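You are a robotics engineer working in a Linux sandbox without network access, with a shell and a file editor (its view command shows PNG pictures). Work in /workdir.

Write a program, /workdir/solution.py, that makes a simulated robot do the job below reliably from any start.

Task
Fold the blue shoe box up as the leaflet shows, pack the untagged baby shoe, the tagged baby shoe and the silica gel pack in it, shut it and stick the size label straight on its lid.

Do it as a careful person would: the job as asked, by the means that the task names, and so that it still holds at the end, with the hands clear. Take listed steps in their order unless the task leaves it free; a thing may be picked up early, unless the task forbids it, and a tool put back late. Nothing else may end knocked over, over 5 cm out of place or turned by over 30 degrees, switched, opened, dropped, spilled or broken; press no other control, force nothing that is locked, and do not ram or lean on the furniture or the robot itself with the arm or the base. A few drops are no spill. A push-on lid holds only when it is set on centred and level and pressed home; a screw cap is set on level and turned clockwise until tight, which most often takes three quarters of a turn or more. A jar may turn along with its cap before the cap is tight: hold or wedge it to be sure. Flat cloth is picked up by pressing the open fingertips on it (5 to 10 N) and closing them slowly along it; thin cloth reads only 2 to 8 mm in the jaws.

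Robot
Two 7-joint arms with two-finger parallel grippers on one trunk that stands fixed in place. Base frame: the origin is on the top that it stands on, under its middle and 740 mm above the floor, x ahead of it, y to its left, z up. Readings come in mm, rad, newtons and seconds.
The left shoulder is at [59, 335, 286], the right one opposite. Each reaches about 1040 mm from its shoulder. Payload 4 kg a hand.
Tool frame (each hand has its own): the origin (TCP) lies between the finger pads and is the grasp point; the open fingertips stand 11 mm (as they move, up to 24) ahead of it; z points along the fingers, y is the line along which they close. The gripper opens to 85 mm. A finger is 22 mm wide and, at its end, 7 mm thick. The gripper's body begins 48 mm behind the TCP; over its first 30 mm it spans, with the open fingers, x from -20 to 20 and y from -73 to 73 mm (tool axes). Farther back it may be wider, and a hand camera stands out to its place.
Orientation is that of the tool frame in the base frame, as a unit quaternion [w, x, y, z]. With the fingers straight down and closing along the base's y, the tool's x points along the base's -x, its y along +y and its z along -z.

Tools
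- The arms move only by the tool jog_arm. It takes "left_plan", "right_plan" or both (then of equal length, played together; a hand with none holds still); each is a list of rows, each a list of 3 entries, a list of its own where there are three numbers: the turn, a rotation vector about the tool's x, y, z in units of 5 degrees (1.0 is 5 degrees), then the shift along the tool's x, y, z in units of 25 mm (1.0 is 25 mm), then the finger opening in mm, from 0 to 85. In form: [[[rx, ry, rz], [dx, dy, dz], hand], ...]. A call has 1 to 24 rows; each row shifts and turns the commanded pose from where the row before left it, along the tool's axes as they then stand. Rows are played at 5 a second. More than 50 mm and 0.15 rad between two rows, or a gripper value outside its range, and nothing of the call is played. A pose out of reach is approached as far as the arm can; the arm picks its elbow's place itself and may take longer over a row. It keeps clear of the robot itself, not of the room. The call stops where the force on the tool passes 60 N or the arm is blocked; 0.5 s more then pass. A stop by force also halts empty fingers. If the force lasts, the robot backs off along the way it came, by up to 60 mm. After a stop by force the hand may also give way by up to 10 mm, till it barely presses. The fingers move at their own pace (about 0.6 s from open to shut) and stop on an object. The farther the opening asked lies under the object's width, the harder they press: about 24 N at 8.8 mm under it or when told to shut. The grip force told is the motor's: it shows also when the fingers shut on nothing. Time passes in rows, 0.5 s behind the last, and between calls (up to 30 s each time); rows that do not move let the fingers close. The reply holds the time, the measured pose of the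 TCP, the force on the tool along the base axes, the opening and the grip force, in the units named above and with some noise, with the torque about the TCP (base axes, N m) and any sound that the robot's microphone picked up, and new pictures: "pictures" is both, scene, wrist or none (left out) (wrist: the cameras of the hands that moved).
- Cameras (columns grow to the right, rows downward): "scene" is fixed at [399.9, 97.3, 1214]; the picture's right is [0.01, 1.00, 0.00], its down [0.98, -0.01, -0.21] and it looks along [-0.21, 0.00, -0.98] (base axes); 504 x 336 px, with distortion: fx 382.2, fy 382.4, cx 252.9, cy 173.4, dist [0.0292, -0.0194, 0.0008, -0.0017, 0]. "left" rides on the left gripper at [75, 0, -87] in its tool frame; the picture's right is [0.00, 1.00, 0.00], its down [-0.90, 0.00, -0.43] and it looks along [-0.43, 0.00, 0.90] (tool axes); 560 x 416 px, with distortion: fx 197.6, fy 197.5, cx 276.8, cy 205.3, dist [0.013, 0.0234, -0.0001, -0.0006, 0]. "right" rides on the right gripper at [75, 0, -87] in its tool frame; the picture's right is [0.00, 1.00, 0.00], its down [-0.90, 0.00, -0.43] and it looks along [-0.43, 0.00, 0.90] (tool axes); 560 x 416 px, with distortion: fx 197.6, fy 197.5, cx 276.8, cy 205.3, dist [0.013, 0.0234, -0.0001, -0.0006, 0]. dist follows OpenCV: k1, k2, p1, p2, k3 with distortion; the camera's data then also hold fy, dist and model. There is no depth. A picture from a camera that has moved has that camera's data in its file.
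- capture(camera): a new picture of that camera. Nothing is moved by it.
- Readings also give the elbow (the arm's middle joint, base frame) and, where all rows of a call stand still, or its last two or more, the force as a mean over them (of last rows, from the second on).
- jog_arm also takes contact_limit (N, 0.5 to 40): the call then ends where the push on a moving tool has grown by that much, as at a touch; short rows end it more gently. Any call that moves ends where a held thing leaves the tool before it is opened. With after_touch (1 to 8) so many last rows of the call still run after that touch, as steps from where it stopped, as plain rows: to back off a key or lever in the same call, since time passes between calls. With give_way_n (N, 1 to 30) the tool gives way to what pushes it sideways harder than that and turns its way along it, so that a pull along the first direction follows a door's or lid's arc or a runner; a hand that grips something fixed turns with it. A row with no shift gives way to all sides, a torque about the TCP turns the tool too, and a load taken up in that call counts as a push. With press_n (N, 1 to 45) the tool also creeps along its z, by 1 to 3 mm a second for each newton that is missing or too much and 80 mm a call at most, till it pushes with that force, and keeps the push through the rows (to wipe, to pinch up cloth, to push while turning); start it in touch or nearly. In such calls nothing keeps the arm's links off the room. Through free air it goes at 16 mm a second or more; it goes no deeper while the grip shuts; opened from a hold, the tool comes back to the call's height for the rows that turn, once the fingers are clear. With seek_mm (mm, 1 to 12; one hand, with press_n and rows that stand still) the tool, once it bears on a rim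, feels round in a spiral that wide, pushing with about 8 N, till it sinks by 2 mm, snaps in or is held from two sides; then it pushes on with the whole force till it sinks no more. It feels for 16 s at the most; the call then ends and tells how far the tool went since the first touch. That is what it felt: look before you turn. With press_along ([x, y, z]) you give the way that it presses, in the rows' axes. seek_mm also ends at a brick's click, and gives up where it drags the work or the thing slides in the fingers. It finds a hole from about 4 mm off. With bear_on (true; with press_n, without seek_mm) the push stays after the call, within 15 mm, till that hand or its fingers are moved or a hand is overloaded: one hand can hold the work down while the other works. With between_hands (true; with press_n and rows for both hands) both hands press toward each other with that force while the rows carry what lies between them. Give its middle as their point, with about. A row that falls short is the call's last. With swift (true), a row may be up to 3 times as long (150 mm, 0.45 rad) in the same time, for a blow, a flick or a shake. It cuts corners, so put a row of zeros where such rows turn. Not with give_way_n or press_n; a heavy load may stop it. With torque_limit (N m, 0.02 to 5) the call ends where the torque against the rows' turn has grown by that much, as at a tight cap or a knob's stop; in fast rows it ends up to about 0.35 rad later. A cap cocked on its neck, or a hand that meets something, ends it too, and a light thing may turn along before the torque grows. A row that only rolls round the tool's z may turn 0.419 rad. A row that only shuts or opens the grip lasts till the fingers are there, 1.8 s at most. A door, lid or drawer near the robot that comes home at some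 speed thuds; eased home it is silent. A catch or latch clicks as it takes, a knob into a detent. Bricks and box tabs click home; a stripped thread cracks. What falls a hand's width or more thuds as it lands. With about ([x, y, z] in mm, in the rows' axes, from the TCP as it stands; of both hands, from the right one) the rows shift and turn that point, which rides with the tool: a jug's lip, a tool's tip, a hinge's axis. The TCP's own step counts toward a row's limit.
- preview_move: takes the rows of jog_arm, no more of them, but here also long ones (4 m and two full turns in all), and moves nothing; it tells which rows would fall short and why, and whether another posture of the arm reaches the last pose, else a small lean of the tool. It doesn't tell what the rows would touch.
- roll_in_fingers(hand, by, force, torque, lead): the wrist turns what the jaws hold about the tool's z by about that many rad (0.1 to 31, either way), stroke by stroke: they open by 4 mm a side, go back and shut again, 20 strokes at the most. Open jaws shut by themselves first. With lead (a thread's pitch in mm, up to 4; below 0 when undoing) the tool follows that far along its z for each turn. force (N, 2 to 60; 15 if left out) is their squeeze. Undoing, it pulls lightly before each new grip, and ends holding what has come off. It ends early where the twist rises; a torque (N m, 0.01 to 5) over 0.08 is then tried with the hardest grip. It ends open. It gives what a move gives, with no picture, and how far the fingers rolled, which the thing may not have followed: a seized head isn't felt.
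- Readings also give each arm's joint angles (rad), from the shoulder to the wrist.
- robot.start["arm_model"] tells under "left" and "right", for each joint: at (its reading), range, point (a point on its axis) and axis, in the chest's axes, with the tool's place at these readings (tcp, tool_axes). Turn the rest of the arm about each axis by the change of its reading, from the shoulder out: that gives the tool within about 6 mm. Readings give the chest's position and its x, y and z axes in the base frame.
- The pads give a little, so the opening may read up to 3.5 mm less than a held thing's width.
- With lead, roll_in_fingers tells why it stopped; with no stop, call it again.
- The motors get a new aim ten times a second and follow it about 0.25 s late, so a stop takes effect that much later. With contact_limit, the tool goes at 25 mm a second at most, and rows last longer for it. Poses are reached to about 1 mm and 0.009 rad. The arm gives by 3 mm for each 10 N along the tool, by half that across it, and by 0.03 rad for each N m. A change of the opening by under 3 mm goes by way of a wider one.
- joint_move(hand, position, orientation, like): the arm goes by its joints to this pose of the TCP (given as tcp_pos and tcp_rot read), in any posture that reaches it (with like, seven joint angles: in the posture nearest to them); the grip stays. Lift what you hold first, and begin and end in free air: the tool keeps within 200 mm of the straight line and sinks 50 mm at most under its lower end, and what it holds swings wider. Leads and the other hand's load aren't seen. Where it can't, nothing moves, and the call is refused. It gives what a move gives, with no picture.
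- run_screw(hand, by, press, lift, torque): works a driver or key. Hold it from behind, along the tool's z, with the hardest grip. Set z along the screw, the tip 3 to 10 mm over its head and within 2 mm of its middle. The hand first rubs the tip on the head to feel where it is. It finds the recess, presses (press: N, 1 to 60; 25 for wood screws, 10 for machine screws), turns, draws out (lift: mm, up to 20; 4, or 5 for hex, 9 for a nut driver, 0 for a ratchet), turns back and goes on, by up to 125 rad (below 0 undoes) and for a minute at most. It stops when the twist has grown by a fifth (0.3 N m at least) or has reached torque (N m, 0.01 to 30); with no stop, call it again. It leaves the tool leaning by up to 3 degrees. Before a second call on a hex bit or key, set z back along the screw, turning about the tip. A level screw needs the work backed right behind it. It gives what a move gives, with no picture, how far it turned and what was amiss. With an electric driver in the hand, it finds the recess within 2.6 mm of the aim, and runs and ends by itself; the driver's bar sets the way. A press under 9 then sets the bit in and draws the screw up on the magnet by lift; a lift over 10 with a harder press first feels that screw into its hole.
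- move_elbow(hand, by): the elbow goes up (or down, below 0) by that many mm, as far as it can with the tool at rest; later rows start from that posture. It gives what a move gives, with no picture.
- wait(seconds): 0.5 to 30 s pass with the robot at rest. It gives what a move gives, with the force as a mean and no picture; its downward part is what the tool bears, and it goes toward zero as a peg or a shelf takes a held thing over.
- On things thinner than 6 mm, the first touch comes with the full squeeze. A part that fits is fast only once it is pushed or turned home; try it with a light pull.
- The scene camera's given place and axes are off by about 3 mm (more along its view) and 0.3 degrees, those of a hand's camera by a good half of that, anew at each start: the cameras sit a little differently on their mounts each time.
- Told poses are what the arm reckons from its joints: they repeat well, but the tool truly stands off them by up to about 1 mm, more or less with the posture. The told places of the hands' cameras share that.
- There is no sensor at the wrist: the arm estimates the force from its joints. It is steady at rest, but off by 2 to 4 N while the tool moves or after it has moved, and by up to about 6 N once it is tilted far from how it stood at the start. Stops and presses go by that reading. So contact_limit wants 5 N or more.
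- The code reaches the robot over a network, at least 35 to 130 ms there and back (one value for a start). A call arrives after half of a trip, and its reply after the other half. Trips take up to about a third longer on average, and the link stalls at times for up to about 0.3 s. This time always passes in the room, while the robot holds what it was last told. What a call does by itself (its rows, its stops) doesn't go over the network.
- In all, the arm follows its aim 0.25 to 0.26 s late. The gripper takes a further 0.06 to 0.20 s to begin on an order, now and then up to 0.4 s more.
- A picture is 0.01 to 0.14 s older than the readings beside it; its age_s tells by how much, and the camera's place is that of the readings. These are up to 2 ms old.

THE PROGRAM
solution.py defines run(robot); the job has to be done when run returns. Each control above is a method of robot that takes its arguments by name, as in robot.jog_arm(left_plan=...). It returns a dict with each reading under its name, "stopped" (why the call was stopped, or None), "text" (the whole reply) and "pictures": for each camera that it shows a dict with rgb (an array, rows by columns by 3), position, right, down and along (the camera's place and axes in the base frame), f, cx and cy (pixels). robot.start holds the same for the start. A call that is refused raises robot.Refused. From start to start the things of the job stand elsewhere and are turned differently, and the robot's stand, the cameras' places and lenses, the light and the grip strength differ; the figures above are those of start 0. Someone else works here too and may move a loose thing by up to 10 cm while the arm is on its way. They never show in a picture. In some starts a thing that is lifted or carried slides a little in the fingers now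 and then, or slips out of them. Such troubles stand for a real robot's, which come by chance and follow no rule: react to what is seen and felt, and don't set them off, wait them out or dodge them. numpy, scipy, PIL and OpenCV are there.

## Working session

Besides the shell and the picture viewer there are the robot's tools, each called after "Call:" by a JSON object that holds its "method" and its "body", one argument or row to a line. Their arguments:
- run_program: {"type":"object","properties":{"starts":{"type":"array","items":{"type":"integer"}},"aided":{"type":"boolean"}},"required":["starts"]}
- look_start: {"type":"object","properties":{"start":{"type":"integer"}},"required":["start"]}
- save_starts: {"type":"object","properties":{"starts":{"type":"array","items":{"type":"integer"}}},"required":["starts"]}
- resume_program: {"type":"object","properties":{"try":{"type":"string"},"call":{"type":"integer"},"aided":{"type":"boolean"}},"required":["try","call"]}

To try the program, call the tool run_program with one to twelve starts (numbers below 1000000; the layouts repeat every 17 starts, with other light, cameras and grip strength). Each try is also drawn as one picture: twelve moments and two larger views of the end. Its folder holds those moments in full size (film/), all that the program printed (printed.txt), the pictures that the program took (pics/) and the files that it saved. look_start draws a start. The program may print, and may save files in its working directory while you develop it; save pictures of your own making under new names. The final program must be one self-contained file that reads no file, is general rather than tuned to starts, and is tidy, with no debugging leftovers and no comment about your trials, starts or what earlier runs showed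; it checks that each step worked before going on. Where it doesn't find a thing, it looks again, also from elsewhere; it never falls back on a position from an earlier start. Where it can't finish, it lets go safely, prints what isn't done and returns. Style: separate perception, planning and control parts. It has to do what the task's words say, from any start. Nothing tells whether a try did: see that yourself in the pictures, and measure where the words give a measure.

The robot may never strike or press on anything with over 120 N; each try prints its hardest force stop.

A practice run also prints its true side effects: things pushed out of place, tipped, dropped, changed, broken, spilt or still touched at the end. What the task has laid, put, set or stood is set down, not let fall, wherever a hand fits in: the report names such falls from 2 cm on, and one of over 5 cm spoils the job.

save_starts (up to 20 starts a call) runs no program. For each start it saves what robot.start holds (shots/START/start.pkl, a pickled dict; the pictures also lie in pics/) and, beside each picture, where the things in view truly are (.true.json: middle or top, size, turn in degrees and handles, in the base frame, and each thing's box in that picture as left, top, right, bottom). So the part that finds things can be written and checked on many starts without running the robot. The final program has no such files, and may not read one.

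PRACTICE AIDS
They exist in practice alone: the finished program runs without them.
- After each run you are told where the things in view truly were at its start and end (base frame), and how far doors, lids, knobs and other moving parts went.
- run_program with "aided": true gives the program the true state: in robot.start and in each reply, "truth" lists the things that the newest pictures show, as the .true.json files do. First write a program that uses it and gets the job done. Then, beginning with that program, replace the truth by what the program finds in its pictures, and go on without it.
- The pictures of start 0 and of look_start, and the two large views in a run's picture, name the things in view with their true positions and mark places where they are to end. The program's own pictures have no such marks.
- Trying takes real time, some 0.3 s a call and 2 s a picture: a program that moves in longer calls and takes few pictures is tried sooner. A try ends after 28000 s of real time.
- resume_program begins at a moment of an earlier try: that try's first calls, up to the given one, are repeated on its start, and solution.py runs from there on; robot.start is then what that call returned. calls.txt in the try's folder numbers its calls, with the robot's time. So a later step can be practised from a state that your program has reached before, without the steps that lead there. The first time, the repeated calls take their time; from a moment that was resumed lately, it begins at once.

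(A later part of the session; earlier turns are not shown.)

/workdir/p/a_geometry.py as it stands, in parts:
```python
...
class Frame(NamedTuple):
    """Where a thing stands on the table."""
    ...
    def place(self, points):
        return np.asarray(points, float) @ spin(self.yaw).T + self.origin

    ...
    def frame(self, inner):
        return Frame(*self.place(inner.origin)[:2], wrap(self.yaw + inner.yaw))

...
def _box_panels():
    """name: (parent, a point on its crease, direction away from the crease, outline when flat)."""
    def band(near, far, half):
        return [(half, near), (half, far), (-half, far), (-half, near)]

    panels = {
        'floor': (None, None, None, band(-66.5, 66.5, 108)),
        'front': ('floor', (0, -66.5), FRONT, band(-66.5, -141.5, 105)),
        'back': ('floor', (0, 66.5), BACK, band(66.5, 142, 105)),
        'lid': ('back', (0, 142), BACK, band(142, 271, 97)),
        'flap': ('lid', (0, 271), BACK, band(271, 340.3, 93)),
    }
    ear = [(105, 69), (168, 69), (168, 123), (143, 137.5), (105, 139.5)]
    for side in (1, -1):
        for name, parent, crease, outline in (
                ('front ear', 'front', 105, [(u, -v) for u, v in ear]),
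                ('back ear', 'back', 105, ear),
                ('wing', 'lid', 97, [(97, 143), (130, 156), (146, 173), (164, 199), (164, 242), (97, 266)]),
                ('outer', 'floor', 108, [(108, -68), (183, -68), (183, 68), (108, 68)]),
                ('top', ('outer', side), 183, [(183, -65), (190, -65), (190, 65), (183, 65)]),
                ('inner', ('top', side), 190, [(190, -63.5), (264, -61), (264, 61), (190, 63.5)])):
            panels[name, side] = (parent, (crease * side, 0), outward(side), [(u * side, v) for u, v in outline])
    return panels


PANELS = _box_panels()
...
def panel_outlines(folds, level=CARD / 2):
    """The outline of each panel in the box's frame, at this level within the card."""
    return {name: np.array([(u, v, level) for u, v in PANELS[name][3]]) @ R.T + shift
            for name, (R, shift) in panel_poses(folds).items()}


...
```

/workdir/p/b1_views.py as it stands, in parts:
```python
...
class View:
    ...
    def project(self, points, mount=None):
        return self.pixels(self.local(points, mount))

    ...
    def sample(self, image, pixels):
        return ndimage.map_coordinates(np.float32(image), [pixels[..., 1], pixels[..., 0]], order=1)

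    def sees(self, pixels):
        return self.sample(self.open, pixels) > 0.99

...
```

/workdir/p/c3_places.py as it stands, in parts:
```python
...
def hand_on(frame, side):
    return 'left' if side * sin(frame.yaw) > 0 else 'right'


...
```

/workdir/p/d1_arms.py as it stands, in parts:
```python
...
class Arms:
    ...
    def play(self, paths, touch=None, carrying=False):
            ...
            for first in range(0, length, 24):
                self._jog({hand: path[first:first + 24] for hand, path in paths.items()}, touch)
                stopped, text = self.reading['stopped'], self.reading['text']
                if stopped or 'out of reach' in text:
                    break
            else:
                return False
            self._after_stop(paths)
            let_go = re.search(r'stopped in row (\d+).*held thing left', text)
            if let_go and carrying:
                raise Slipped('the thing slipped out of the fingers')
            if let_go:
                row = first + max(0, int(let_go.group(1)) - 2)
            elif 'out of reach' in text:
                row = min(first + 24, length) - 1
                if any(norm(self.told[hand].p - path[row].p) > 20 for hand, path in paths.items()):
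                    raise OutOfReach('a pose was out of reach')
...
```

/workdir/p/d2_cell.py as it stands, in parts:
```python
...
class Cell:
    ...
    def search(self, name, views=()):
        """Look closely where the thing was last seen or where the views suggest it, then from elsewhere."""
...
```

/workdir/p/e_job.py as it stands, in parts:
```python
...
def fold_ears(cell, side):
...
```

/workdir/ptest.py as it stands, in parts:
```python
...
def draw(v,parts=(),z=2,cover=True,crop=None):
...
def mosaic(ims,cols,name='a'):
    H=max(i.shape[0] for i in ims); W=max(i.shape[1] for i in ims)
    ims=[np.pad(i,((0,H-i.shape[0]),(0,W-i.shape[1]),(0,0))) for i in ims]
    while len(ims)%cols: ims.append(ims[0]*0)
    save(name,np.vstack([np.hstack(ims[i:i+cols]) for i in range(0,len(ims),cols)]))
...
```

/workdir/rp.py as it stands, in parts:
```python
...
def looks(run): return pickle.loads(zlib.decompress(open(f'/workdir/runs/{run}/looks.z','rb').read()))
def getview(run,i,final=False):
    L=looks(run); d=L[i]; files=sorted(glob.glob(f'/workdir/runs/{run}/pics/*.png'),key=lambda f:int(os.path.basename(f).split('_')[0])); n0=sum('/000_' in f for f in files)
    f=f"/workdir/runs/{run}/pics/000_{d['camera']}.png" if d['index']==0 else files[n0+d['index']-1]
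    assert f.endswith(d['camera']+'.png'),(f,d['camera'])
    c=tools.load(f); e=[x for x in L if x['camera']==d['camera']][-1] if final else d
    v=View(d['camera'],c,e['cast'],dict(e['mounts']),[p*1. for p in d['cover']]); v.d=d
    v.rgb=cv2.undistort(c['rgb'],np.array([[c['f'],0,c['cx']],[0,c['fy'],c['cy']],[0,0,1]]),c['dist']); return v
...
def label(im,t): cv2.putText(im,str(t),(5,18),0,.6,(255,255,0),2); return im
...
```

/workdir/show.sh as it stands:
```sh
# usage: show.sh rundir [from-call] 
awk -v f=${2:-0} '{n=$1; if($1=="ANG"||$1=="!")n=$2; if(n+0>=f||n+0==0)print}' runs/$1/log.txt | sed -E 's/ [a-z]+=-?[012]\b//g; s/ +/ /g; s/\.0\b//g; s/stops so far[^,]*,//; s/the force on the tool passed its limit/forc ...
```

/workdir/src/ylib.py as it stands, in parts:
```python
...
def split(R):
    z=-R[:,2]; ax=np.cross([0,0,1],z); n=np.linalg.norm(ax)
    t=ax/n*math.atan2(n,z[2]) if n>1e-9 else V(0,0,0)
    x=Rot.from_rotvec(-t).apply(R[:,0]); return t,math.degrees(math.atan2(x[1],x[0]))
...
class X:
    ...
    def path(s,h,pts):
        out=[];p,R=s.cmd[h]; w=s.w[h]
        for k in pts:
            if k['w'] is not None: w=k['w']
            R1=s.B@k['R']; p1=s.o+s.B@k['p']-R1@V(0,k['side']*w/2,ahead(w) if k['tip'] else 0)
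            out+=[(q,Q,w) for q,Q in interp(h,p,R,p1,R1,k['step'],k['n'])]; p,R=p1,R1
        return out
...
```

```bash
cd /workdir && for s in 20 21 23 25 29 32; do echo "#### $s"; cat runs/060_start$s/log.txt | grep -E "latch|click|TROUBLE|left the tool" | sed -E "s/ \(the readings.*//; s/; the commanded pose.*//; s/ t[0-9]+ latch_side_wall//; s/ r-?[0-9]+$//; s/stopped in row/row/; s/\((left|right) hand\): the held thing left the tool/left/" | cut -c1-70 | paste -sd' ' | sed 's/  */ /g' | cut -c1-900; done; for s in 28 30; do echo "#### $s"; sed -n '/== 2 /,/raise_side/p' runs/060_start$s/log.txt | grep -E "LOOK|TROUBLE|state" | cut -c1-200; done
```

```text
#### 20
 83 39 r e[-0. -0.3 -2. ] F[ 2. -1. 1.] w44.5 84 7 r e[ 1.8 -0.2 0. ] F[6. 0. 7.] w16.6 ! 85 ['row 3 left 87 12 r e[ 0.2 -0.5 1. ] F[ 0. 2. -1.] w13.1 ! 88 ['row 8 left ! 90 ['heard: click, click'] 90 13 r e[-0.6 0.8 -1.5] F[-0. -2. -2.] w9.6 91 13 r e[-0.3 1. -1.1] F[ 0. -0. 0.] w10.2 122 38 l e[ 0.3 -0.4 -1.1] F[1. 1. 4.] w43.5 123 7 l e[ 0.1 -0.2 1.3] F[ 2. -0. 6.] w14.1 ! 124 ['row 12 left 125 12 l e[ 0.1 0.2 -0.3] F[ 3. 1. -1.] w13.4 ! 126 ['heard: click, click', 'row 11 left 127 13 l e[ 0.9 -0.3 -2.2] F[ 2. 1. -1.] w9.3 128 13 l e[ 0.2 -0.5 -1.3] F[1. 1. 0.] w10.2 ! 142 ['row 11 left TROUBLE Slipped('the thing slipped out of the fingers') ['pack', 'mo
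#### 21
 90 38 r e[ 0.9 -1.6 -1.9] F[-1. -1. 3.] w42.8 91 7 r e[ 1.9 -1. 0.6] F[ 1. -0. 7.] w16.8 ! 92 ['row 8 left 94 12 r e[ 0. 0.9 -1.9] F[-1. -2. -2.] w13.9 95 13 r e[-0.7 0.3 -3.4] F[ 1. -3. -0.] w9.5 96 13 r e[-0.9 0.1 -2.2] F[-3. -2. -3.] w9.2 ! 97 ['row 8 left 99 13 r e[-1.1 0.8 -1.9] F[-3. -3. -2.] w10.0 100 13 r e[-1.1 0.1 -4. ] F[-3. -2. 0.] w9.2 101 13 r e[-0.5 0.2 -2.4] F[-3. -2. -1.] w10.9 102 13 r e[-1.3 0.3 -3.3] F[-3. -2. 1.] w9.5 103 13 r e[-1.3 -0.2 -3.1] F[-3. -2. -3.] w9.5 104 13 r e[-1.3 -0.2 -3.7] F[-2. -1. -4.] w9.2 ! 105 ['heard: click, click'] 105 13 r e[-1.4 0.6 -4.6] F[-2. -2. -1.] w9.5 106 13 r e[-1.3 1.4 -3. ] F[-3. 0. -1.] w10.9 137 38 l e[ 0.2 0.7 -2.7] F[ 1. -1. 2.] w42.8 138 7 l e[-0.7 1. -0.9] F[-1. 0. 4.] w17.7 ! 139 ['row 8 left 140 12 l e[ 0.6 -0.5 -1.5] F[ 2. 1. -2.] w13.9 ! 141 ['heard: click, click', 'row 10 left 142 13 l e[ 0.4 -0.6 -1.3] F[ 1. 0. -3.] w
#### 23
 89 39 l e[-0.2 0.3 0.6] F[-2. -2. 2.] w42.9 90 7 l e[-1.4 0.2 1.1] F[-5. -2. 4.] w16.3 ! 91 ['row 3 left ! 93 ['row 7 left 95 12 l e[ 0.2 0.8 -0.6] F[-0. -1. -2.] w13.6 ! 96 ['heard: click, click', 'row 11 left 98 13 l e[-0.1 0.9 -1.8] F[ 0. -2. -4.] w9.9 99 13 l e[-0.3 0.7 -1. ] F[-2. 0. -2.] w10.9 132 39 r e[-0.8 -1.2 0.7] F[-3. 3. 4.] w43.5 133 7 r e[ 1.4 -1.8 3. ] F[-1. 3. 8.] w18.9 ! 134 ['row 3 left 135 12 r e[-0.7 0. 0.6] F[-3. -1. -4.] w13.1 ! 136 ['heard: click, click', 'row 12 left 137 13 r e[-0.8 -0.2 -0.9] F[-2. -0. -3.] w9.6 138 13 r e[-1.3 0.4 -1.7] F[-2. 0. -2.] w10.4 ! 188 ['row 5 left ! 198 ['row 12 left ! 199 ['row 6 left TROUBLE Trouble('the lid did not stay folded') ['shut', 'shut_lid', 
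#### 25
 88 38 l e[ 0.5 -0.9 -0.4] F[-0. -1. 2.] w43.9 89 7 l e[-1. -1.2 2. ] F[-0. -1. 3.] w13.3 ! 90 ['row 8 left 92 12 l e[-0.2 0.5 -1. ] F[-0. -2. 0.] w13.3 ! 93 ['heard: click, click'] 93 13 l e[ 0.2 0.2 -2. ] F[ 2. -2. -3.] w9.6 94 13 l e[-0.2 0.3 -1.5] F[ 1. -1. -0.] w10.4 127 39 r e[-1.1 -0.3 -1. ] F[-1. -0. 1.] w43.2 128 7 r e[-0.4 -0.5 1.5] F[-2. -1. 7.] w14.0 129 12 r e[-0.3 0.2 -2.1] F[-1. 0. -1.] w14.0 ! 130 ['heard: click, click', 'row 10 left 131 13 r e[-0.4 0.5 -0.8] F[-1. -1. -2.] w9.6 132 13 r e[-0.2 0.4 -1.2] F[-0. -2. -1.] w10.8 TROUBLE OutOfReach('a pose was out of reach') ['label', 'stick_label
#### 29
 84 38 l e[ 0.3 -0.6 1.1] F[-1. 1. 0.] w42.4 85 7 l e[-0.3 -0.7 2.9] F[-1. 4. 6.] w14.1 ! 86 ['row 8 left 88 12 l e[ 0.1 0.3 -1.6] F[ 1. -0. -4.] w14.4 ! 89 ['row 8 left ! 91 ['heard: click, click'] 91 13 l e[ 0.8 1. -1.8] F[ 1. -0. -7.] w9.7 92 13 l e[ 0.7 1.3 -0.7] F[ 0. 2. -4.] w10.4 125 39 r e[-0.1 -1. -1.2] F[-1. -1. 3.] w42.8 126 7 r e[ 0.5 -1.6 2.5] F[-3. -1. 9.] w15.6 ! 127 ['row 4 left 129 12 r e[-1.3 -0. -0.9] F[-3. -3. -1.] w13.7 ! 130 ['row 8 left ! 132 ['heard: click, click'] 132 13 r e[-1.5 -0.6 -1.7] F[-2. -3. -4.] w9.7 133 13 r e[-0.9 0.2 -0.7] F[-2. -1. -0.] w11.2
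#### 32
 84 39 r e[-0.1 0.3 -0.1] F[-0. -1. 4.] w42.9 85 7 r e[ 2.2 0.6 -0.8] F[ 5. -1. 4.] w16.8 ! 86 ['row 3 left ! 88 ['row 7 left 90 12 r e[ 0.1 0.2 -0.1] F[1. 1. 1.] w13.5 ! 91 ['row 8 left ! 93 ['heard: click, click'] 93 13 r e[-0.9 0.5 -2.6] F[-2. -0. -6.] w9.6 94 13 r e[-0.4 0.6 -0.6] F[-1. 1. -2.] w10.6 125 38 l e[ 0. -1.1 -0.8] F[-1. -0. 3.] w43.2 126 7 l e[-1.3 -0.9 1.2] F[-3. 0. 7.] w17.2 ! 127 ['row 4 left 129 12 l e[ 0. 0.2 -1.1] F[-1. -1. -2.] w13.9 ! 130 ['heard: click, click', 'row 11 left 132 13 l e[ 1.4 0.7 -0.6] F[ 2. -2. -2.] w9.6 133 13 l e[ 0.8 0.5 -1. ] F[-0. -0. -1.] w10.9 ! 190 ['row 11 left
#### 28
  LOOK#23 fold_front_wall moved[ 0.8  0.9 -0. ] err[ 0.3 -0.3 -0.1] q0.96 n512 0.5s front?=-0/0 
  LOOK#25 fold_front_wall moved[-0.7  2.3 -0.9] err[ 0.7  0.1 -0. ] q0.95 n292 0.4s front?=19/18 
  LOOK#27 fold_front_wall moved[-1.5  2.3 -1.4] err[-0.7 -0.6 -0.4] q0.96 n573 0.4s front?=87/87 rfe=-11/-11 lfe=-10/-11 
  LOOK#29 fold_back_wall moved[-1.6 -0.2 -0.1] err[-2.2 -0.8 -0.5] q0.94 n568 0.3s front=86/87 rfe=-10/- rbe?=1/0 lfe=6/-11 
  LOOK#31 fold_ears moved[-0.6 -3.   1. ] err[-1.  -0.7  0.5] q0.74 n279 0.5s front=86/- back=86/- rfe=0/-11 rbe=56/58 
  LOOK#33 fold_ears moved[ 0.6 -4.9  1.7] err[ 0.3 -1.6  0.2] q0.87 n286 0.5s front=85/86 back=87/85 rfe=-12/-11 rbe=57/58 lfe=-10/-11 lbe?=80/- 
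  LOOK#35 fold_ears moved[1.5 2.5 0. ] err[-1.3 -0.2  0.2] q0.88 n344 0.6s front=88/- back=86/85 rfe=0/-11 rbe=59/60 lfe?=50/23 lbe=80/- 
  LOOK#37 fold_ears moved[-0.1 -1.5  0.3] err[-0.4 -0.6  0.5] q0.89 n315 0.7s front=87/- back=87/85 rfe=0/-11 rbe=58/60 lfe?=78/- lbe?=81/- 
#### 30
  LOOK#21 fold_front_wall moved[-0.3 -0.4 -0. ] err[ 0.  -0.4 -0.1] q0.96 n507 0.4s front?=1/0 
  LOOK#23 fold_front_wall moved[-0.4  1.2 -0.9] err[ 1.6 -0.2  0. ] q0.96 n297 0.6s front?=20/18 
  LOOK#25 fold_front_wall moved[-2.   1.8 -1. ] err[ 0.6 -0.5  0. ] q0.91 n511 0.5s front?=87/87 rfe=-12/-12 lfe=3/-12 
  LOOK#27 fold_back_wall moved[-0.5  0.7 -0. ] err[0.  0.2 0. ] q0.90 n558 0.5s front=87/87 rfe=-11/- rbe?=-1/0 lfe=5/-12 
  LOOK#29 fold_ears moved[-0.9 -2.3  0.2] err[ 0.2 -0.1  0.2] q0.76 n308 0.5s front=87/- back=86/- rfe=-0/-12 rbe=55/56 
  LOOK#31 fold_ears moved[ 0.2 -4.8  1.3] err[ 1.3 -0.9 -0.4] q0.89 n294 0.5s front=86/87 back=87/85 rfe=-12/-12 rbe=55/56 lfe=-11/-12 lbe?=80/- 
  LOOK#33 fold_ears moved[ 1.1  3.3 -0.9] err[ 0.4 -0.6 -0.4] q0.90 n350 0.5s front=89/- back=86/85 rfe=0/-12 rbe=56/58 lfe?=50/30 lbe=80/- 
  LOOK#35 fold_ears moved[-0.6  0.1  0. ] err[-0.2  0.6 -0.4] q0.91 n318 0.6s front=87/- back=86/85 rfe=0/-12 rbe=56/57 lfe?=80/- lbe?=81/- 
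```

```bash
cd /workdir && cat > /tmp/t.py <<'E'
import sys; sys.path.insert(0,"/workdir")
from rp import *
ims=[]
for run,ids in (('060_start19',(39,40)),('060_start24',(37,38)),('060_start30',(39,40))):
    for i in ids: ims.append(label(draw(getview(run,i),z=1,cover=False),run[-2:]+' '+str(i)))
mosaic(ims,2)
E
python3 /tmp/t.py
```

```text
(no output)
```

View /workdir/v/a.png

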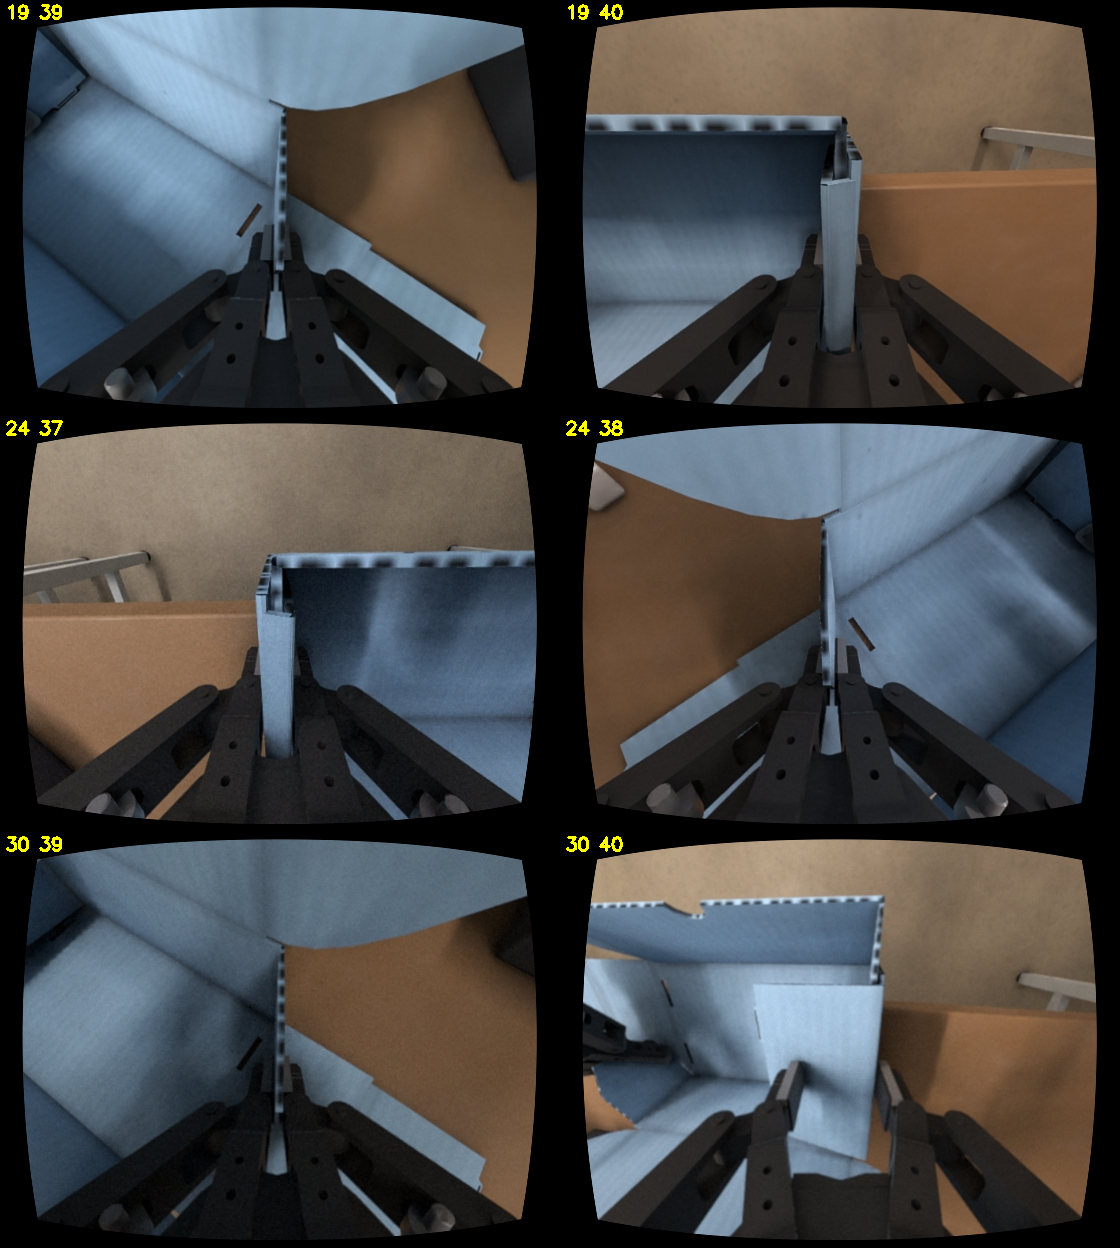

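```bash
cd /workdir && cat > /tmp/t.py <<'E'
import sys; sys.path.insert(0,"/workdir")
from rp import *
import re
for run in sorted(glob.glob('/workdir/runs/060_*')+glob.glob('/workdir/runs/058_*')):
    t=open(run+'/log.txt').read(); t=t[t.index('== 2'):]; t=t[:t.index('== 4')] if '== 4' in t else t
    looks_=[l for l in t.split('\n') if 'LOOK' in l and ('fold_ears' in l or 'raise_side' in l)]
    side='l' if 'lbe?' in t[t.index('== 3'):] else 'r'
    print(run[-11:],'presses',len(re.findall('latch_side_wall 13',t)),'back',[ (re.search(r'back=\d+/(\S+)',l) or [0,0])[1] for l in looks_],'front',[(re.search(r'front=\d+/(\S+)',l) or [0,0])[1] for l in looks_],'fe',[(re.search(side+r'fe\??=-?\d+/(\S+)',l) or [0,0])[1] for l in looks_], [re.search(r'moved(\[.*?\])',l)[1].replace('  ',' ') for l in looks_[1:3]])
ims=[]
for run,ids in (('060_start28',(34,36,38)),('060_start32',(32,34,36))):
    for i in ids: ims.append(label(draw(getview(run,i),z=1,cover=False),run[-2:]+' '+str(i)))
mosaic(ims,3)
E
python3 /tmp/t.py; grep -n "fold_ears" runs/060_start28/log.txt | cut -c1-110;  grep -n "fold_ears" runs/060_start32/log.txt | cut -c1-110 | head -9
```

```text
/058_start0 presses 2 back ['-', '87', '87', '87', '87'] front ['-', '86', '-', '-', '-'] fe [0, '-10', '56', '-', '-'] ['[-0.5 -3.6 -1.2]', '[-0.6 4.2 1.2]']
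058_start16 presses 2 back ['-', '87', '-', '87', '87'] front ['-', '87', '-', '-', '-'] fe [0, '-12', '55', '-', '-'] ['[-0.4 -3.1 -0.9]', '[0.4 1.6 0.6]']
/058_start9 presses 2 back ['-', '85', '-', '85', '85'] front ['-', '86', '-', '-', '-'] fe [0, '-10', '54', '-', '-'] ['[1.5 0.1 0.1]', '[-0.5 -0.1 -0. ]']
060_start19 presses 12 back ['81', '81', '81', '81', '81'] front ['-', '84', '-', '85', '84'] fe [0, 0, '55', '-', '-'] ['[ 0.9 -2.  0.6]', '[-1.4 0.6 -0.2]']
060_start20 presses 2 back ['-', '88', '-', '88', '88'] front ['-', '86', '-', '-', '-'] fe [0, '-10', '56', '-', '-'] ['[ 0.1 -1.4 0.5]', '[-0.6 3. -1.1]']
060_start21 presses 10 back ['-', '83', '83', '83', '83'] front ['-', '86', '-', '-', '-'] fe [0, '-9', '55', '-', '-'] ['[ 0.1 -5.  1.6]', '[ 0.7 3.7 -0.9]']
060_start22 presses 1 back ['-', '83', '84', '84', '84'] front ['-', '86', '-', '-', '86'] fe [0, '-11', '57', '-', '-'] ['[-0.9 -2.1 -0.7]', '[2. 2.8 0.9]']
060_start23 presses 2 back ['-', '86', '86', '86', '86'] front ['-', '86', '-', '-', '-'] fe [0, '-10', '55', '-', '-'] ['[-0. -1.8 -0.5]', '[0.5 0.9 0.3]']
060_start24 presses 12 back ['-', '82', '82', '82', '82'] front ['-', '85', '-', '-', '83'] fe [0, 0, '53', '-', '-'] ['[ 0.5 -3.8 -1.1]', '[0.2 0.1 0. ]']
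060_start25 presses 2 back ['-', '85', '85', '85', '85'] front ['-', '86', '-', '-', '-'] fe [0, '-10', '57', '-', '-'] ['[-2.9 -1.1 -0.3]', '[2.5 1.9 0.7]']
060_start27 presses 1 back ['-', '92', '92', '92', '92'] front ['-', '86', '-', '-', '-'] fe [0, '-12', '51', '-', '-'] ['[-0.2 -2.4 0.3]', '[ 2.2 -1.3 0.3]']
060_start28 presses 0 back ['-', '85', '85', '85', '85'] front ['-', '86', '-', '-', '-'] fe [0, '-11', '23', '-', '-'] ['[ 0.6 -4.9 1.7]', '[1.5 2.5 0. ]']
060_start29 presses 2 back ['-', '87', '-', '87', '86'] front ['-', '84', '-', '-', '-'] fe [0, 0, '55', '-', '-'] ['[-0.9 -1.7 -0.5]', '[1.5 1. 0.5]']
060_start30 presses 0 back ['-', '85', '85', '85', '85'] front ['-', '87', '-', '-', '-'] fe [0, '-12', '30', '-', '-'] ['[ 0.2 -4.8 1.3]', '[ 1.1 3.3 -0.9]']
060_start32 presses 2 back ['-', '85', '85', '85', '85'] front ['-', '86', '-', '-', '-'] fe [0, '-10', '56', '-', '-'] ['[ 2. -3.5 1.3]', '[-2.2 2. -0.7]']
62: 69 t160 fold_ears> 5 r [ 349. -390.  131.] r56
63:  LOOK#31 fold_ears moved[-0.6 -3.   1. ] err[-1.  -0.7  0.5] q0.74 n279 0.5s front=86/- back=86/- rfe=0/-1
64: 73 t168 fold_ears 30 r e[ 1.  -0.5 -1.4] F[-1.  1.  0.] w0.0 r36
65:  LOOK#33 fold_ears moved[ 0.6 -4.9  1.7] err[ 0.3 -1.6  0.2] q0.87 n286 0.5s front=85/86 back=87/85 rfe=-1
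66: 77 t176 fold_ears 32 r e[-0.2  0.8 -2.2] F[ 2.  1. -1.] w58.0 r-67
67:  LOOK#35 fold_ears moved[1.5 2.5 0. ] err[-1.3 -0.2  0.2] q0.88 n344 0.6s front=88/- back=86/85 rfe=0/-11 
68: 81 t184 fold_ears 28 r e[-0.8  0.3 -2. ] F[-1.  1. -0.] w54.0 r-72
69: 82 t187 fold_ears> 12 r [ 343. -426.  143.] r37
70:  LOOK#37 fold_ears moved[-0.1 -1.5  0.3] err[-0.4 -0.6  0.5] q0.89 n315 0.7s front=87/- back=87/85 rfe=0/-
53: 59 t140 fold_ears> 5 r [ 399. -366.  131.] r51
54:  LOOK#27 fold_ears moved[ 0.2 -2.2 -0.2] err[-0.1 -0.5  0.5] q0.76 n307 0.3s front=86/- back=86/- rfe=-0/-
55: 63 t148 fold_ears 30 r e[ 0.6  0.2 -1.1] F[-1.  0.  1.] w0.0 r31
56:  LOOK#29 fold_ears moved[ 2.  -3.5  1.3] err[ 2.7 -1.  -0.2] q0.90 n291 0.5s front=86/86 back=89/85 rfe=-1
57: 67 t157 fold_ears 32 r e[-0.2  0.1 -1.2] F[-0.  1.  1.] w58.1 r-67
58:  LOOK#31 fold_ears moved[-2.2  2.  -0.7] err[0.6 0.  0.1] q0.90 n358 0.5s front=86/- back=86/85 rfe=0/-10 
59: 71 t165 fold_ears 28 r e[-0.5  0.5 -1.1] F[-1. -1.  1.] w53.5 r-73
60: 72 t168 fold_ears> 12 r [ 383. -403.  143.] r30
61:  LOOK#33 fold_ears moved[-1.2  0.1 -0.2] err[ 0.4 -0.9 -0.1] q0.93 n328 0.6s front=87/- back=86/85 rfe=0/-
```

View /workdir/v/a.png

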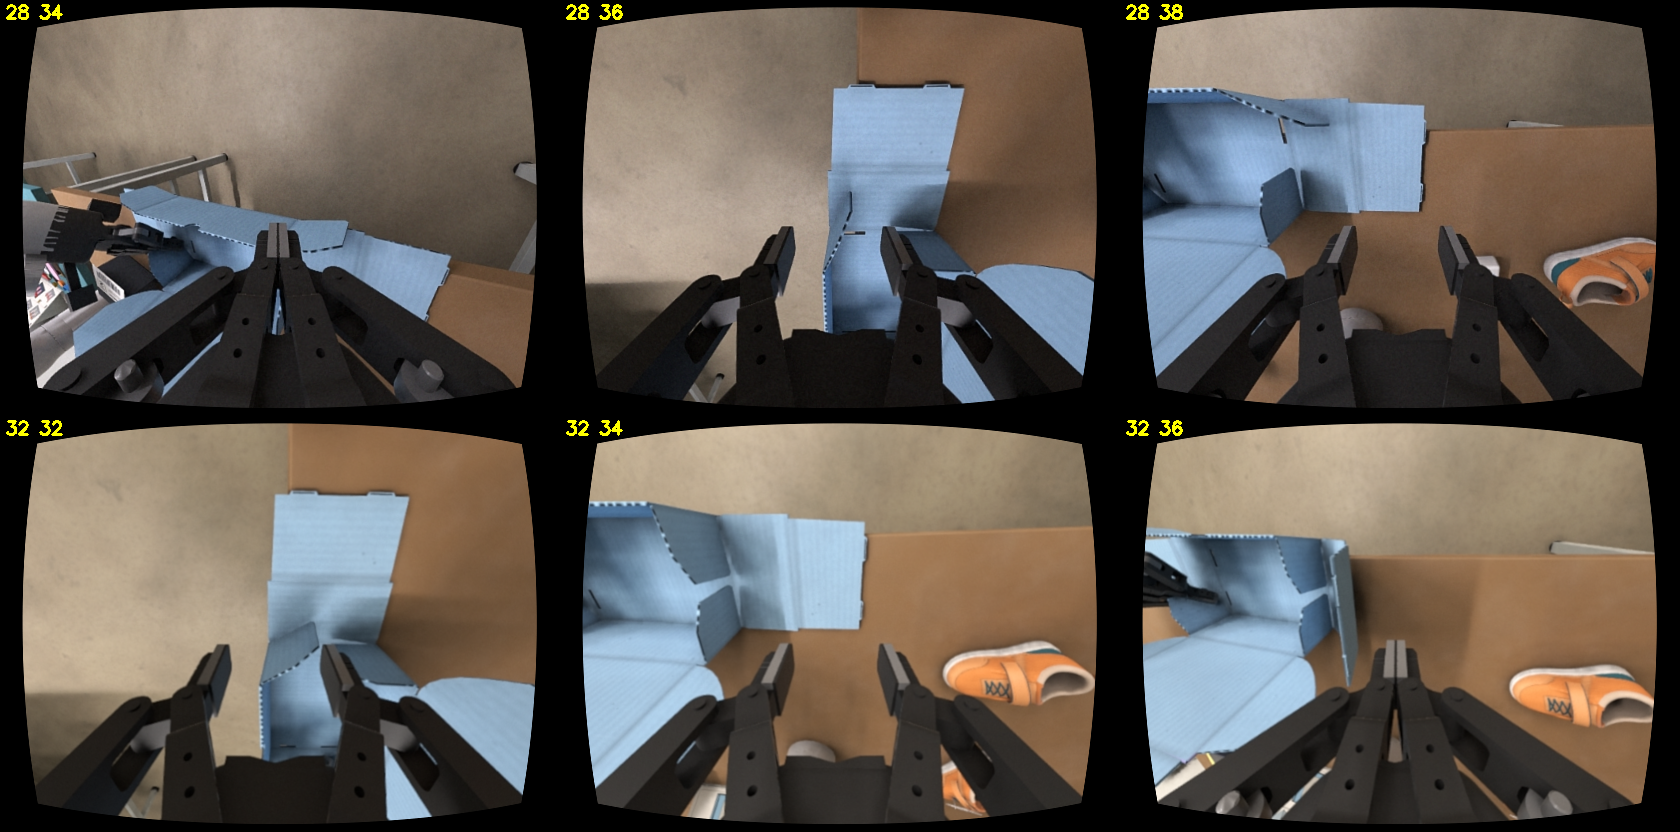

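```bash
cd /workdir && cat > /tmp/t.py <<'E'
import sys; sys.path.insert(0,"/workdir")
from rp import *
import re
def grain(v):
    return cv2.GaussianBlur(np.abs(v.light-cv2.GaussianBlur(v.light,(0,0),2)),(0,0),1.2)
def ear_fold(views,frame,folds,ear):
    wall=PANELS[ear][0]; G=[grain(v) for v in views]
    def edge(w,a):
        o=panel_outlines({**folds,wall:w,ear:a})[ear]
        return frame.place(np.vstack([np.linspace(o[4],o[3],12)[2:],np.linspace(o[3],o[2],9)]))
    def score(c):
        P=edge(*c); s=[]
        for v,g in zip(views,G):
            px=v.project(P); s.append(np.where(v.sees(px),np.minimum(v.sample(g,px),0.2),0))
        return np.max(s,0).mean()
    C=list(itertools.product(range(68,97,2),range(-15,101,4))); S=np.array([score(c) for c in C]); b=C[S.argmax()]
    return b,round(S.max()*100),round(max(s for c,s in zip(C,S) if abs(c[1]-b[1])>20)*100)
for run in sorted(glob.glob('/workdir/runs/060_*')):
    t=open(run+'/log.txt').read(); run=os.path.basename(run); out=[]
    for l in t.split('\n'):
        m=re.match(r'  LOOK#(\d+) fold_ears.* ([lr])fe\?=-?\d+/(\S+)',l)
        if m:
            i=int(m[1]); side=1 if m[2]=='r' else -1; V=[getview(run,j) for j in (i,i+1)]; L=looks(run); B=Frame(*L[min(i+2,len(L)-1)]['box']); w=hand_on(B,side)
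            V=[v for v in V if v.camera==w]
            out.append('%s%s:%s'%(m[2],m[3],str(ear_fold(V,B,V[0].d['folds'],('front ear',side))).replace(' ','')))
            if 'be?' in l: out.append('b'+str(ear_fold(V,B,V[0].d['folds'],('back ear',side))).replace(' ',''))
    print(run[-2:],*out)
E
time python3 /tmp/t.py
```

```text
19 l55:((86,53),14,4) l-:((84,85),13,3) b((68,81),16,11)
20 l56:((84,57),13,5) l-:((84,85),13,4) b((68,81),17,11) r53:((88,49),15,6) r-:((86,81),12,6) b((68,81),13,11)
21 l55:((84,57),11,5) l-:((88,85),12,7) b((82,85),16,6) r53:((82,53),10,3) r-:((90,85),9,3) b((86,85),7,6)
22 r57:((84,57),13,7) r-:((90,85),12,6) b((80,45),13,11)
23 r55:((84,57),11,4) r-:((84,85),10,4) b((84,85),9,7) l53:((84,53),15,7) l-:((88,85),13,8) b((82,81),15,4)
24 r53:((84,53),14,5) r-:((84,81),13,4) b((80,85),11,7)
25 r57:((84,57),12,4) r-:((84,85),11,2) b((68,81),11,10) l52:((88,49),15,5) l-:((92,85),11,5) b((68,81),17,9)
27 l51:((96,49),12,5) l-:((80,93),9,5) b((82,93),9,5)
28 l23:((88,21),17,7) l-:((88,21),16,6) b((82,85),16,4)
29 r55:((88,53),14,6) r-:((84,85),14,4) b((88,85),12,8) l52:((84,53),16,7) l-:((92,85),14,7) b((80,81),16,5)
30 l30:((88,29),10,4) l-:((88,29),11,3) b((84,85),11,3)
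32 l56:((84,57),10,5) l-:((90,85),11,5) b((84,85),13,5) r52:((84,53),15,5) r-:((92,85),13,5) b((78,81),10,7)
real	0m25.035s
user	0m21.535s
sys	0m0.589s
```

```bash
cd /workdir && echo "## 23"; sed -n '/== 9 /,$p' runs/060_start23/log.txt | sed -E "s/; the commanded pose.*//" | cut -c1-170; echo "## 32";  sed -n '/== 9 /,/== 10/p' runs/060_start32/log.txt | grep -E "shut_lid|!" | sed -E "s/; the commanded pose.*//" | cut -c1-130; echo "## 25"; sed -n '/== 10 /,$p' runs/060_start25/log.txt | grep -v "peel_label [12] " | cut -c1-250; echo "## 20"; sed -n '/== 6 /,/== 7/p' runs/060_start20/log.txt | cut -c1-190 | head -24; echo "## 27"; grep -E "gel|push_blank m|PLAN choose" runs/060_start27/log.txt | cut -c1-130
```

```text
## 23
== 9 shut the box call 180 t416
 181 t420 fold_flap> 16 r [178.   3. 321.] r-115 l [373. 216. 142.] r-8
  LOOK#64 fold_flap moved[-1.3  0.4  0. ] err[-0.1  1.  -0.3] q0.96 n473 0.5s front=89/89 back=81/- rfe=90/90 rbe=89/90 ro=89/90 rt=89/88 ri=90/92 lfe=90/- lbe=88/- lo=91
 184 t423 fold_flap 7 l e[-0.7 -1.   4.6] F[-2. -2. 14.] w34.4 r-11
 185 t427 fold_flap 8 r e[-0.  -0.5 -0.3] F[-1.  0.  2.] w2.9 r-63
 187 t435 fold_flap 32 r e[-0.4 -0.  -0.8] F[ 1.  3. -4.] w30.1 r-93
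   ! 188 ['stopped in row 5 (left hand): the held thing left the tool
 189 t438 fold_flap 5 l e[ 0.   0.8 -0.7] F[-0. -2. -2.] w30.1 r-7
 190 t442 shut_lid> 13 l [243. 322. 235.] r49 r [176. -45. 235.] r-164
  LOOK#66 shut_lid moved[ 8.4  0.6 -0.7] err[ 1.2  1.3 -0. ] q0.96 n385 0.4s front=89/- back=85/- flap?=55/54 rfe=90/- rbe=89/90 ro=90/90 rt=90/86 ri=90/93 lfe=90/- lbe=8
  TIGHT shut_lid  right reach 31 at 3/8 [186. -10. 171.] [ 286.   15. -174.] roll 174 at 3
 193 t446 shut_lid 8 l e[-0.2  1.  -0.1] F[-0. -2. -1.] w2.9 r30 r e[ 0.3  0.7 -0.6] F[-0. -1. -1.] w2.9 r-175
 194 t452 shut_lid 23 l e[ 0.4  0.1 -0.5] F[-1. -3. -4.] w2.9 r-12 r e[ 0.  -0.1  0.8] F[-3.  2. -2.] w3.2 r-50
  TIGHT shut_lid  left reach -12 at 3/7 [388. 210. 130.] [624. 113.   3.] roll 3 at 3
 195 t454 shut_lid 7 l e[ 0.2  0.1 -0.2] F[-2. -2. -3.] w20.0 r-17
 196 t459 shut_lid 20 l e[-0.  -0.4 -1.1] F[ 0. -0.  1.] w84.8 r153
 197 t462 shut_lid 11 r e[-0.4  0.3 -0.1] F[-1.  2. -4.] w84.8 r-52
   ! 198 ['stopped in row 12 (left hand): the held thing left the tool
   ! 199 ['stopped in row 6 (left hand): the held thing left the tool
 201 t474 shut_lid 44 l e[-0.2  0.1 -0.3] F[-0. -0. -1.] w85.1 r35
  LOOK#68 shut_lid moved[ 0.9 23.3  0.1] err[-0.2 -5.3  0.1] q0.61 n453 1.7s front=91/89 back=81/- lid=95/67 flap=87/38 rfe=90/- rbe=90/- rw=89/88 ro=93/- rt=90/86 ri=90/
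 205 t480 shut_lid 18 l e[-0.1  1.  -0.4] F[ 1. -2. -2.] w85.1 r35
 206 t482 view_box> 8 l [333. 288. 241.] r53 r [272. -26. 241.] r-69
  LOOK#71 shut_lid moved[ 4.2 20.8 -0.7] err[  1.4 -18.7  -0.6] q0.67 n488 1.8s front=79/- back=72/- lid?=82/68 flap=86/50 rfe=88/- rbe=89/- rw=88/89 ro=83/90 rt=90/85 ri
  TROUBLE Trouble('the lid did not stay folded') ['shut', 'shut_lid', 'expect_fold']
  state#74 {'rw': 89, 'flap': 50, 'lid': 68, 'lw': 89, 'rt': 85, 'lfe': 90, 'li': 96, 'ri': 95, 'ro': 90, 'lo': 90, 'lt': 84}
 213 t491 let_go 11 l e[ 0.3  1.2 -0.5] F[-2. -1. -2.] w85.1 r52
 214 t497 let_go 10 r e[-0.5 -0.2  0.3] F[ 0.  0. -1.] w84.8 r-64
## 32
 182 t429 shut_lid> 13 r [ 240. -323.  235.] r-47 l [176.  44. 235.] r160
  LOOK#64 shut_lid moved[-0.5 -0.1 -0. ] err[-0.2  1.2 -0.3] q0.95 n294 0.5s front=89/- back=86/- flap?=55/55 rfe=90/- rbe=90/90 r
 185 t433 shut_lid 8 r e[-0.8 -0.4 -0.2] F[-0. -0.  0.] w2.6 r-33 l e[ 1.1  0.5 -1.7] F[-0. -1.  1.] w2.6 r170
 186 t438 shut_lid 23 r e[-0.3 -0.6 -0.5] F[2. 3. 2.] w3.3 r10 l e[ 1.2 -0.4 -1.8] F[-1. -0.  1.] w3.3 r50
  TIGHT shut_lid  right reach -9 at 4/8 [ 384. -205.  130.] [621. 112.  -4.] roll 4 at 4
 187 t440 shut_lid 8 r e[-0.8 -0.5 -0.7] F[1. 1. 0.] w20.1 r14
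 188 t446 shut_lid 20 r e[-0.2 -0.7 -0.1] F[1. 2. 3.] w85.1 r-156
 189 t449 shut_lid 11 l e[ 2.6 -0.3 -2.1] F[-1. -0.  0.] w84.8 r51
   ! 190 ['stopped in row 11 (right hand): the held thing left the tool
 193 t461 shut_lid 44 r e[-0.7  1.  -0.5] F[-1. -1. -1.] w85.1 r-40
  LOOK#66 shut_lid moved[ 0.9 15.3 -0.4] err[-0.2 -0.5  0.4] q1.00 n598 0.5s front=88/89 back=88/- lid=93/94 flap=87/85 rfe=90/90 
 196 t466 shut_lid 18 r e[-0.5  1.  -0.3] F[-0.  0.  2.] w85.1 r-40
  LOOK#68 shut_lid moved[ 0.2 -0.7 -0.1] err[ 0.1 -1.2  0.2] q1.00 n581 0.5s front=89/- back=86/- lid?=95/96 flap=87/- rfe=90/- rb
## 25
== 10 stick the label on call 196 t445
  PLAN choose_label_hold (LabelHold(hand='left', camera=0, tilt=35), LabelHold(hand='left', camera=0, tilt=45), Frame(x=np.float64(19.99999999999997), y=np.float64(0.0), yaw=np.float64(0.0))) 0s
   ! 197 ['left hand out of reach, approached as far as the arm can: row 14 (row 14: joint 1, 6 at its end (1 is at the shoulder); short by 17.0 mm and 0.07 rad)']
 197 t450 come_to> 17 l [432. 501. 180.] r21 r [ 354. -532.  320.] r-19
   ! 198 ['left hand out of reach, approached as far as the arm can: row 2 (row 2: joint 1, 6 at its end (1 is at the shoulder); short by 38.0 mm and 0.0 rad)']
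 202 t465 come_to> 13 l [410. 609. 163.] r81 r [ 330. -560.  330.] r1
  SEE#72 size label True (array([337. , 554.8, 126. ]), array([-0.5, -2.1, -0. ])) ([335.0, 554.0, 75.0], 126.0, 0)
 204 t467 come_to> 1 l [411. 608. 163.] r81 r [ 330. -560.  330.] r1
 206 t474 peel_label 22 l e[-4.1  3.1 -4.4] F[-6.  8. -5.] w0.4 r80
  PLAN choose_label_hold (LabelHold(hand='left', camera=0, tilt=35), LabelHold(hand='left', camera=0, tilt=45), Frame(x=np.float64(19.99999999999997), y=np.float64(0.0), yaw=np.float64(0.0))) 0s
 262 t547 stick_label> 1 r [ 330. -560.  330.] r1
 263 t551 stick_label> 12 l [320. 139. 175.] r103
   ! 264 ['right hand out of reach, approached as far as the arm can: row 21 (row 21: the arm would meet the other arm; short by 24.0 mm and 0.087 rad)']
 264 t556 stick_label> 32 r [442.  17. 360.] r38
   ! 267 ['right hand out of reach, approached as far as the arm can: row 21 (row 21: the arm would meet the other arm; short by 24.0 mm and 0.087 rad)']
 267 t566 stick_label> 32 r [444.  17. 359.] r39
  TROUBLE OutOfReach('a pose was out of reach') ['label', 'stick_label', 'travel', '_travel', '<lambda>', '_', 'play']
  state#73 {'lw': 89, 'rw': 88, 'rfe': 90, 'lid': 96, 'front': 89, 'ro': 90, 'li': 94, 'lo': 90, 'flap': 83, 'lt': 86, 'ri': 95, 'rt': 85, 'back': 86}
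  TIGHT let_go  left reach -9 at 9/10 [364. 133. 277.] [610. 112. 106.] roll 106 at 9
 271 t572 let_go 10 l e[ 0.3 -0.7 -0.8] F[ 2. -0. -1.] w17.9 r106
## 20
== 6 pack the untagged shoe call 138 t313
 139 t319 come_to> 15 r [ 249. -638.  166.] r21 l [330. 560. 330.] r-8
  SEE#53 untagged shoe True (array([ 248.8, -604.1,   28.8]), array([ 0.3,  0.9, -1.2])) ([249.0, -605.0, 31.0], 30.0, 0)
 141 t320 come_to> 1 r [ 249. -638.  166.] r19 l [330. 560. 330.] r-8
   ! 142 ['stopped in row 11 (right hand): the held thing left the tool; the commanded pose is now the measured one']
 143 t325 pack 13 r e[0.2 0.3 0.9] F[ 2.  0. -1.] w0.0 r31
  TROUBLE Slipped('the thing slipped out of the fingers') ['pack', 'move', '<lambda>', '_', 'play']
  state#54 {'li': 90, 'lbe': 90, 'lfe': 90, 'lo': 90, 'lt': 89}
 147 t331 let_go 11 r e[0.2 0.8 0.9] F[ 1.  2. -3.] w17.9 r16
 148 t333 come_to> 1 r [ 249. -638.  166.] r18 l [330. 560. 330.] r-7
  SEE#57 untagged shoe True (array([ 245.1, -673.3,   34.1]), array([-0.4,  1.1,  1.1])) ([246.0, -674.0, 31.0], 33.0, 0)
 150 t334 come_to> 2 r [ 248. -707.  166.] r30 l [330. 560. 330.] r-7
  SEE#58 untagged shoe True (array([ 245.8, -673.4,   32. ]), array([ 0.1,  0.6, -1. ])) ([246.0, -674.0, 31.0], 33.0, 0)
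 152 t336 come_to> 1 r [ 248. -707.  166.] r28 l [330. 560. 330.] r-7
 153 t340 pack 13 r e[0.4 0.3 1.5] F[ 2.  0. -1.] w7.7 r34
 154 t345 pack 21 r e[0.5 3.9 0.5] F[ 1. -1. -1.] w7.7 r47
  LOOK#59 pack moved[-0.4  0.1 -0. ] err[-1.2  0.7  0. ] q0.92 n355 0.4s front=90/90 back=86/85 rfe=90/- rbe=90/90 ro=90/90 rt=90/88 ri=90/91 lfe=86/- lbe=90/- lo=91/- lt=94/89 li=93/- 
 157 t346 pack 2 r e[ 1.2  3.4 -0.1] F[0. 1. 1.] w7.7 r46
 158 t350 pack 7 r e[0.8 3.7 0.3] F[ 1. -1. -0.] w7.7 r43
 159 t353 pack 8 r e[ 0.7  3.6 -0.3] F[ 1.  0. -1.] w17.9 r47
  INBOX untag [23.4 31.1 88. ] z[3.0, 65.0] tilt0
== 7 pack the tagged shoe call 159 t353
## 27
  SEE#13 silica gel pack True (array([ 392.4, -484.3,  135.5]), array([ 0.9, -1.5, -0.5])) ([392.0, -486.0, 13.0], 136.0, 0)
  PLAN choose_place (-1, array([ 370., -225.,   80.])) 4s
  LOOK#15 push_blank moved[ 2.7 -3.7 -0.5] err[ 0.4 -0.2  0.4] q0.96 n411 0.5s 
  LOOK#17 push_blank moved[ 3.8 -6.1 -0.4] err[ 1.2 -0.3  0.4] q0.95 n339 0.5s 
```

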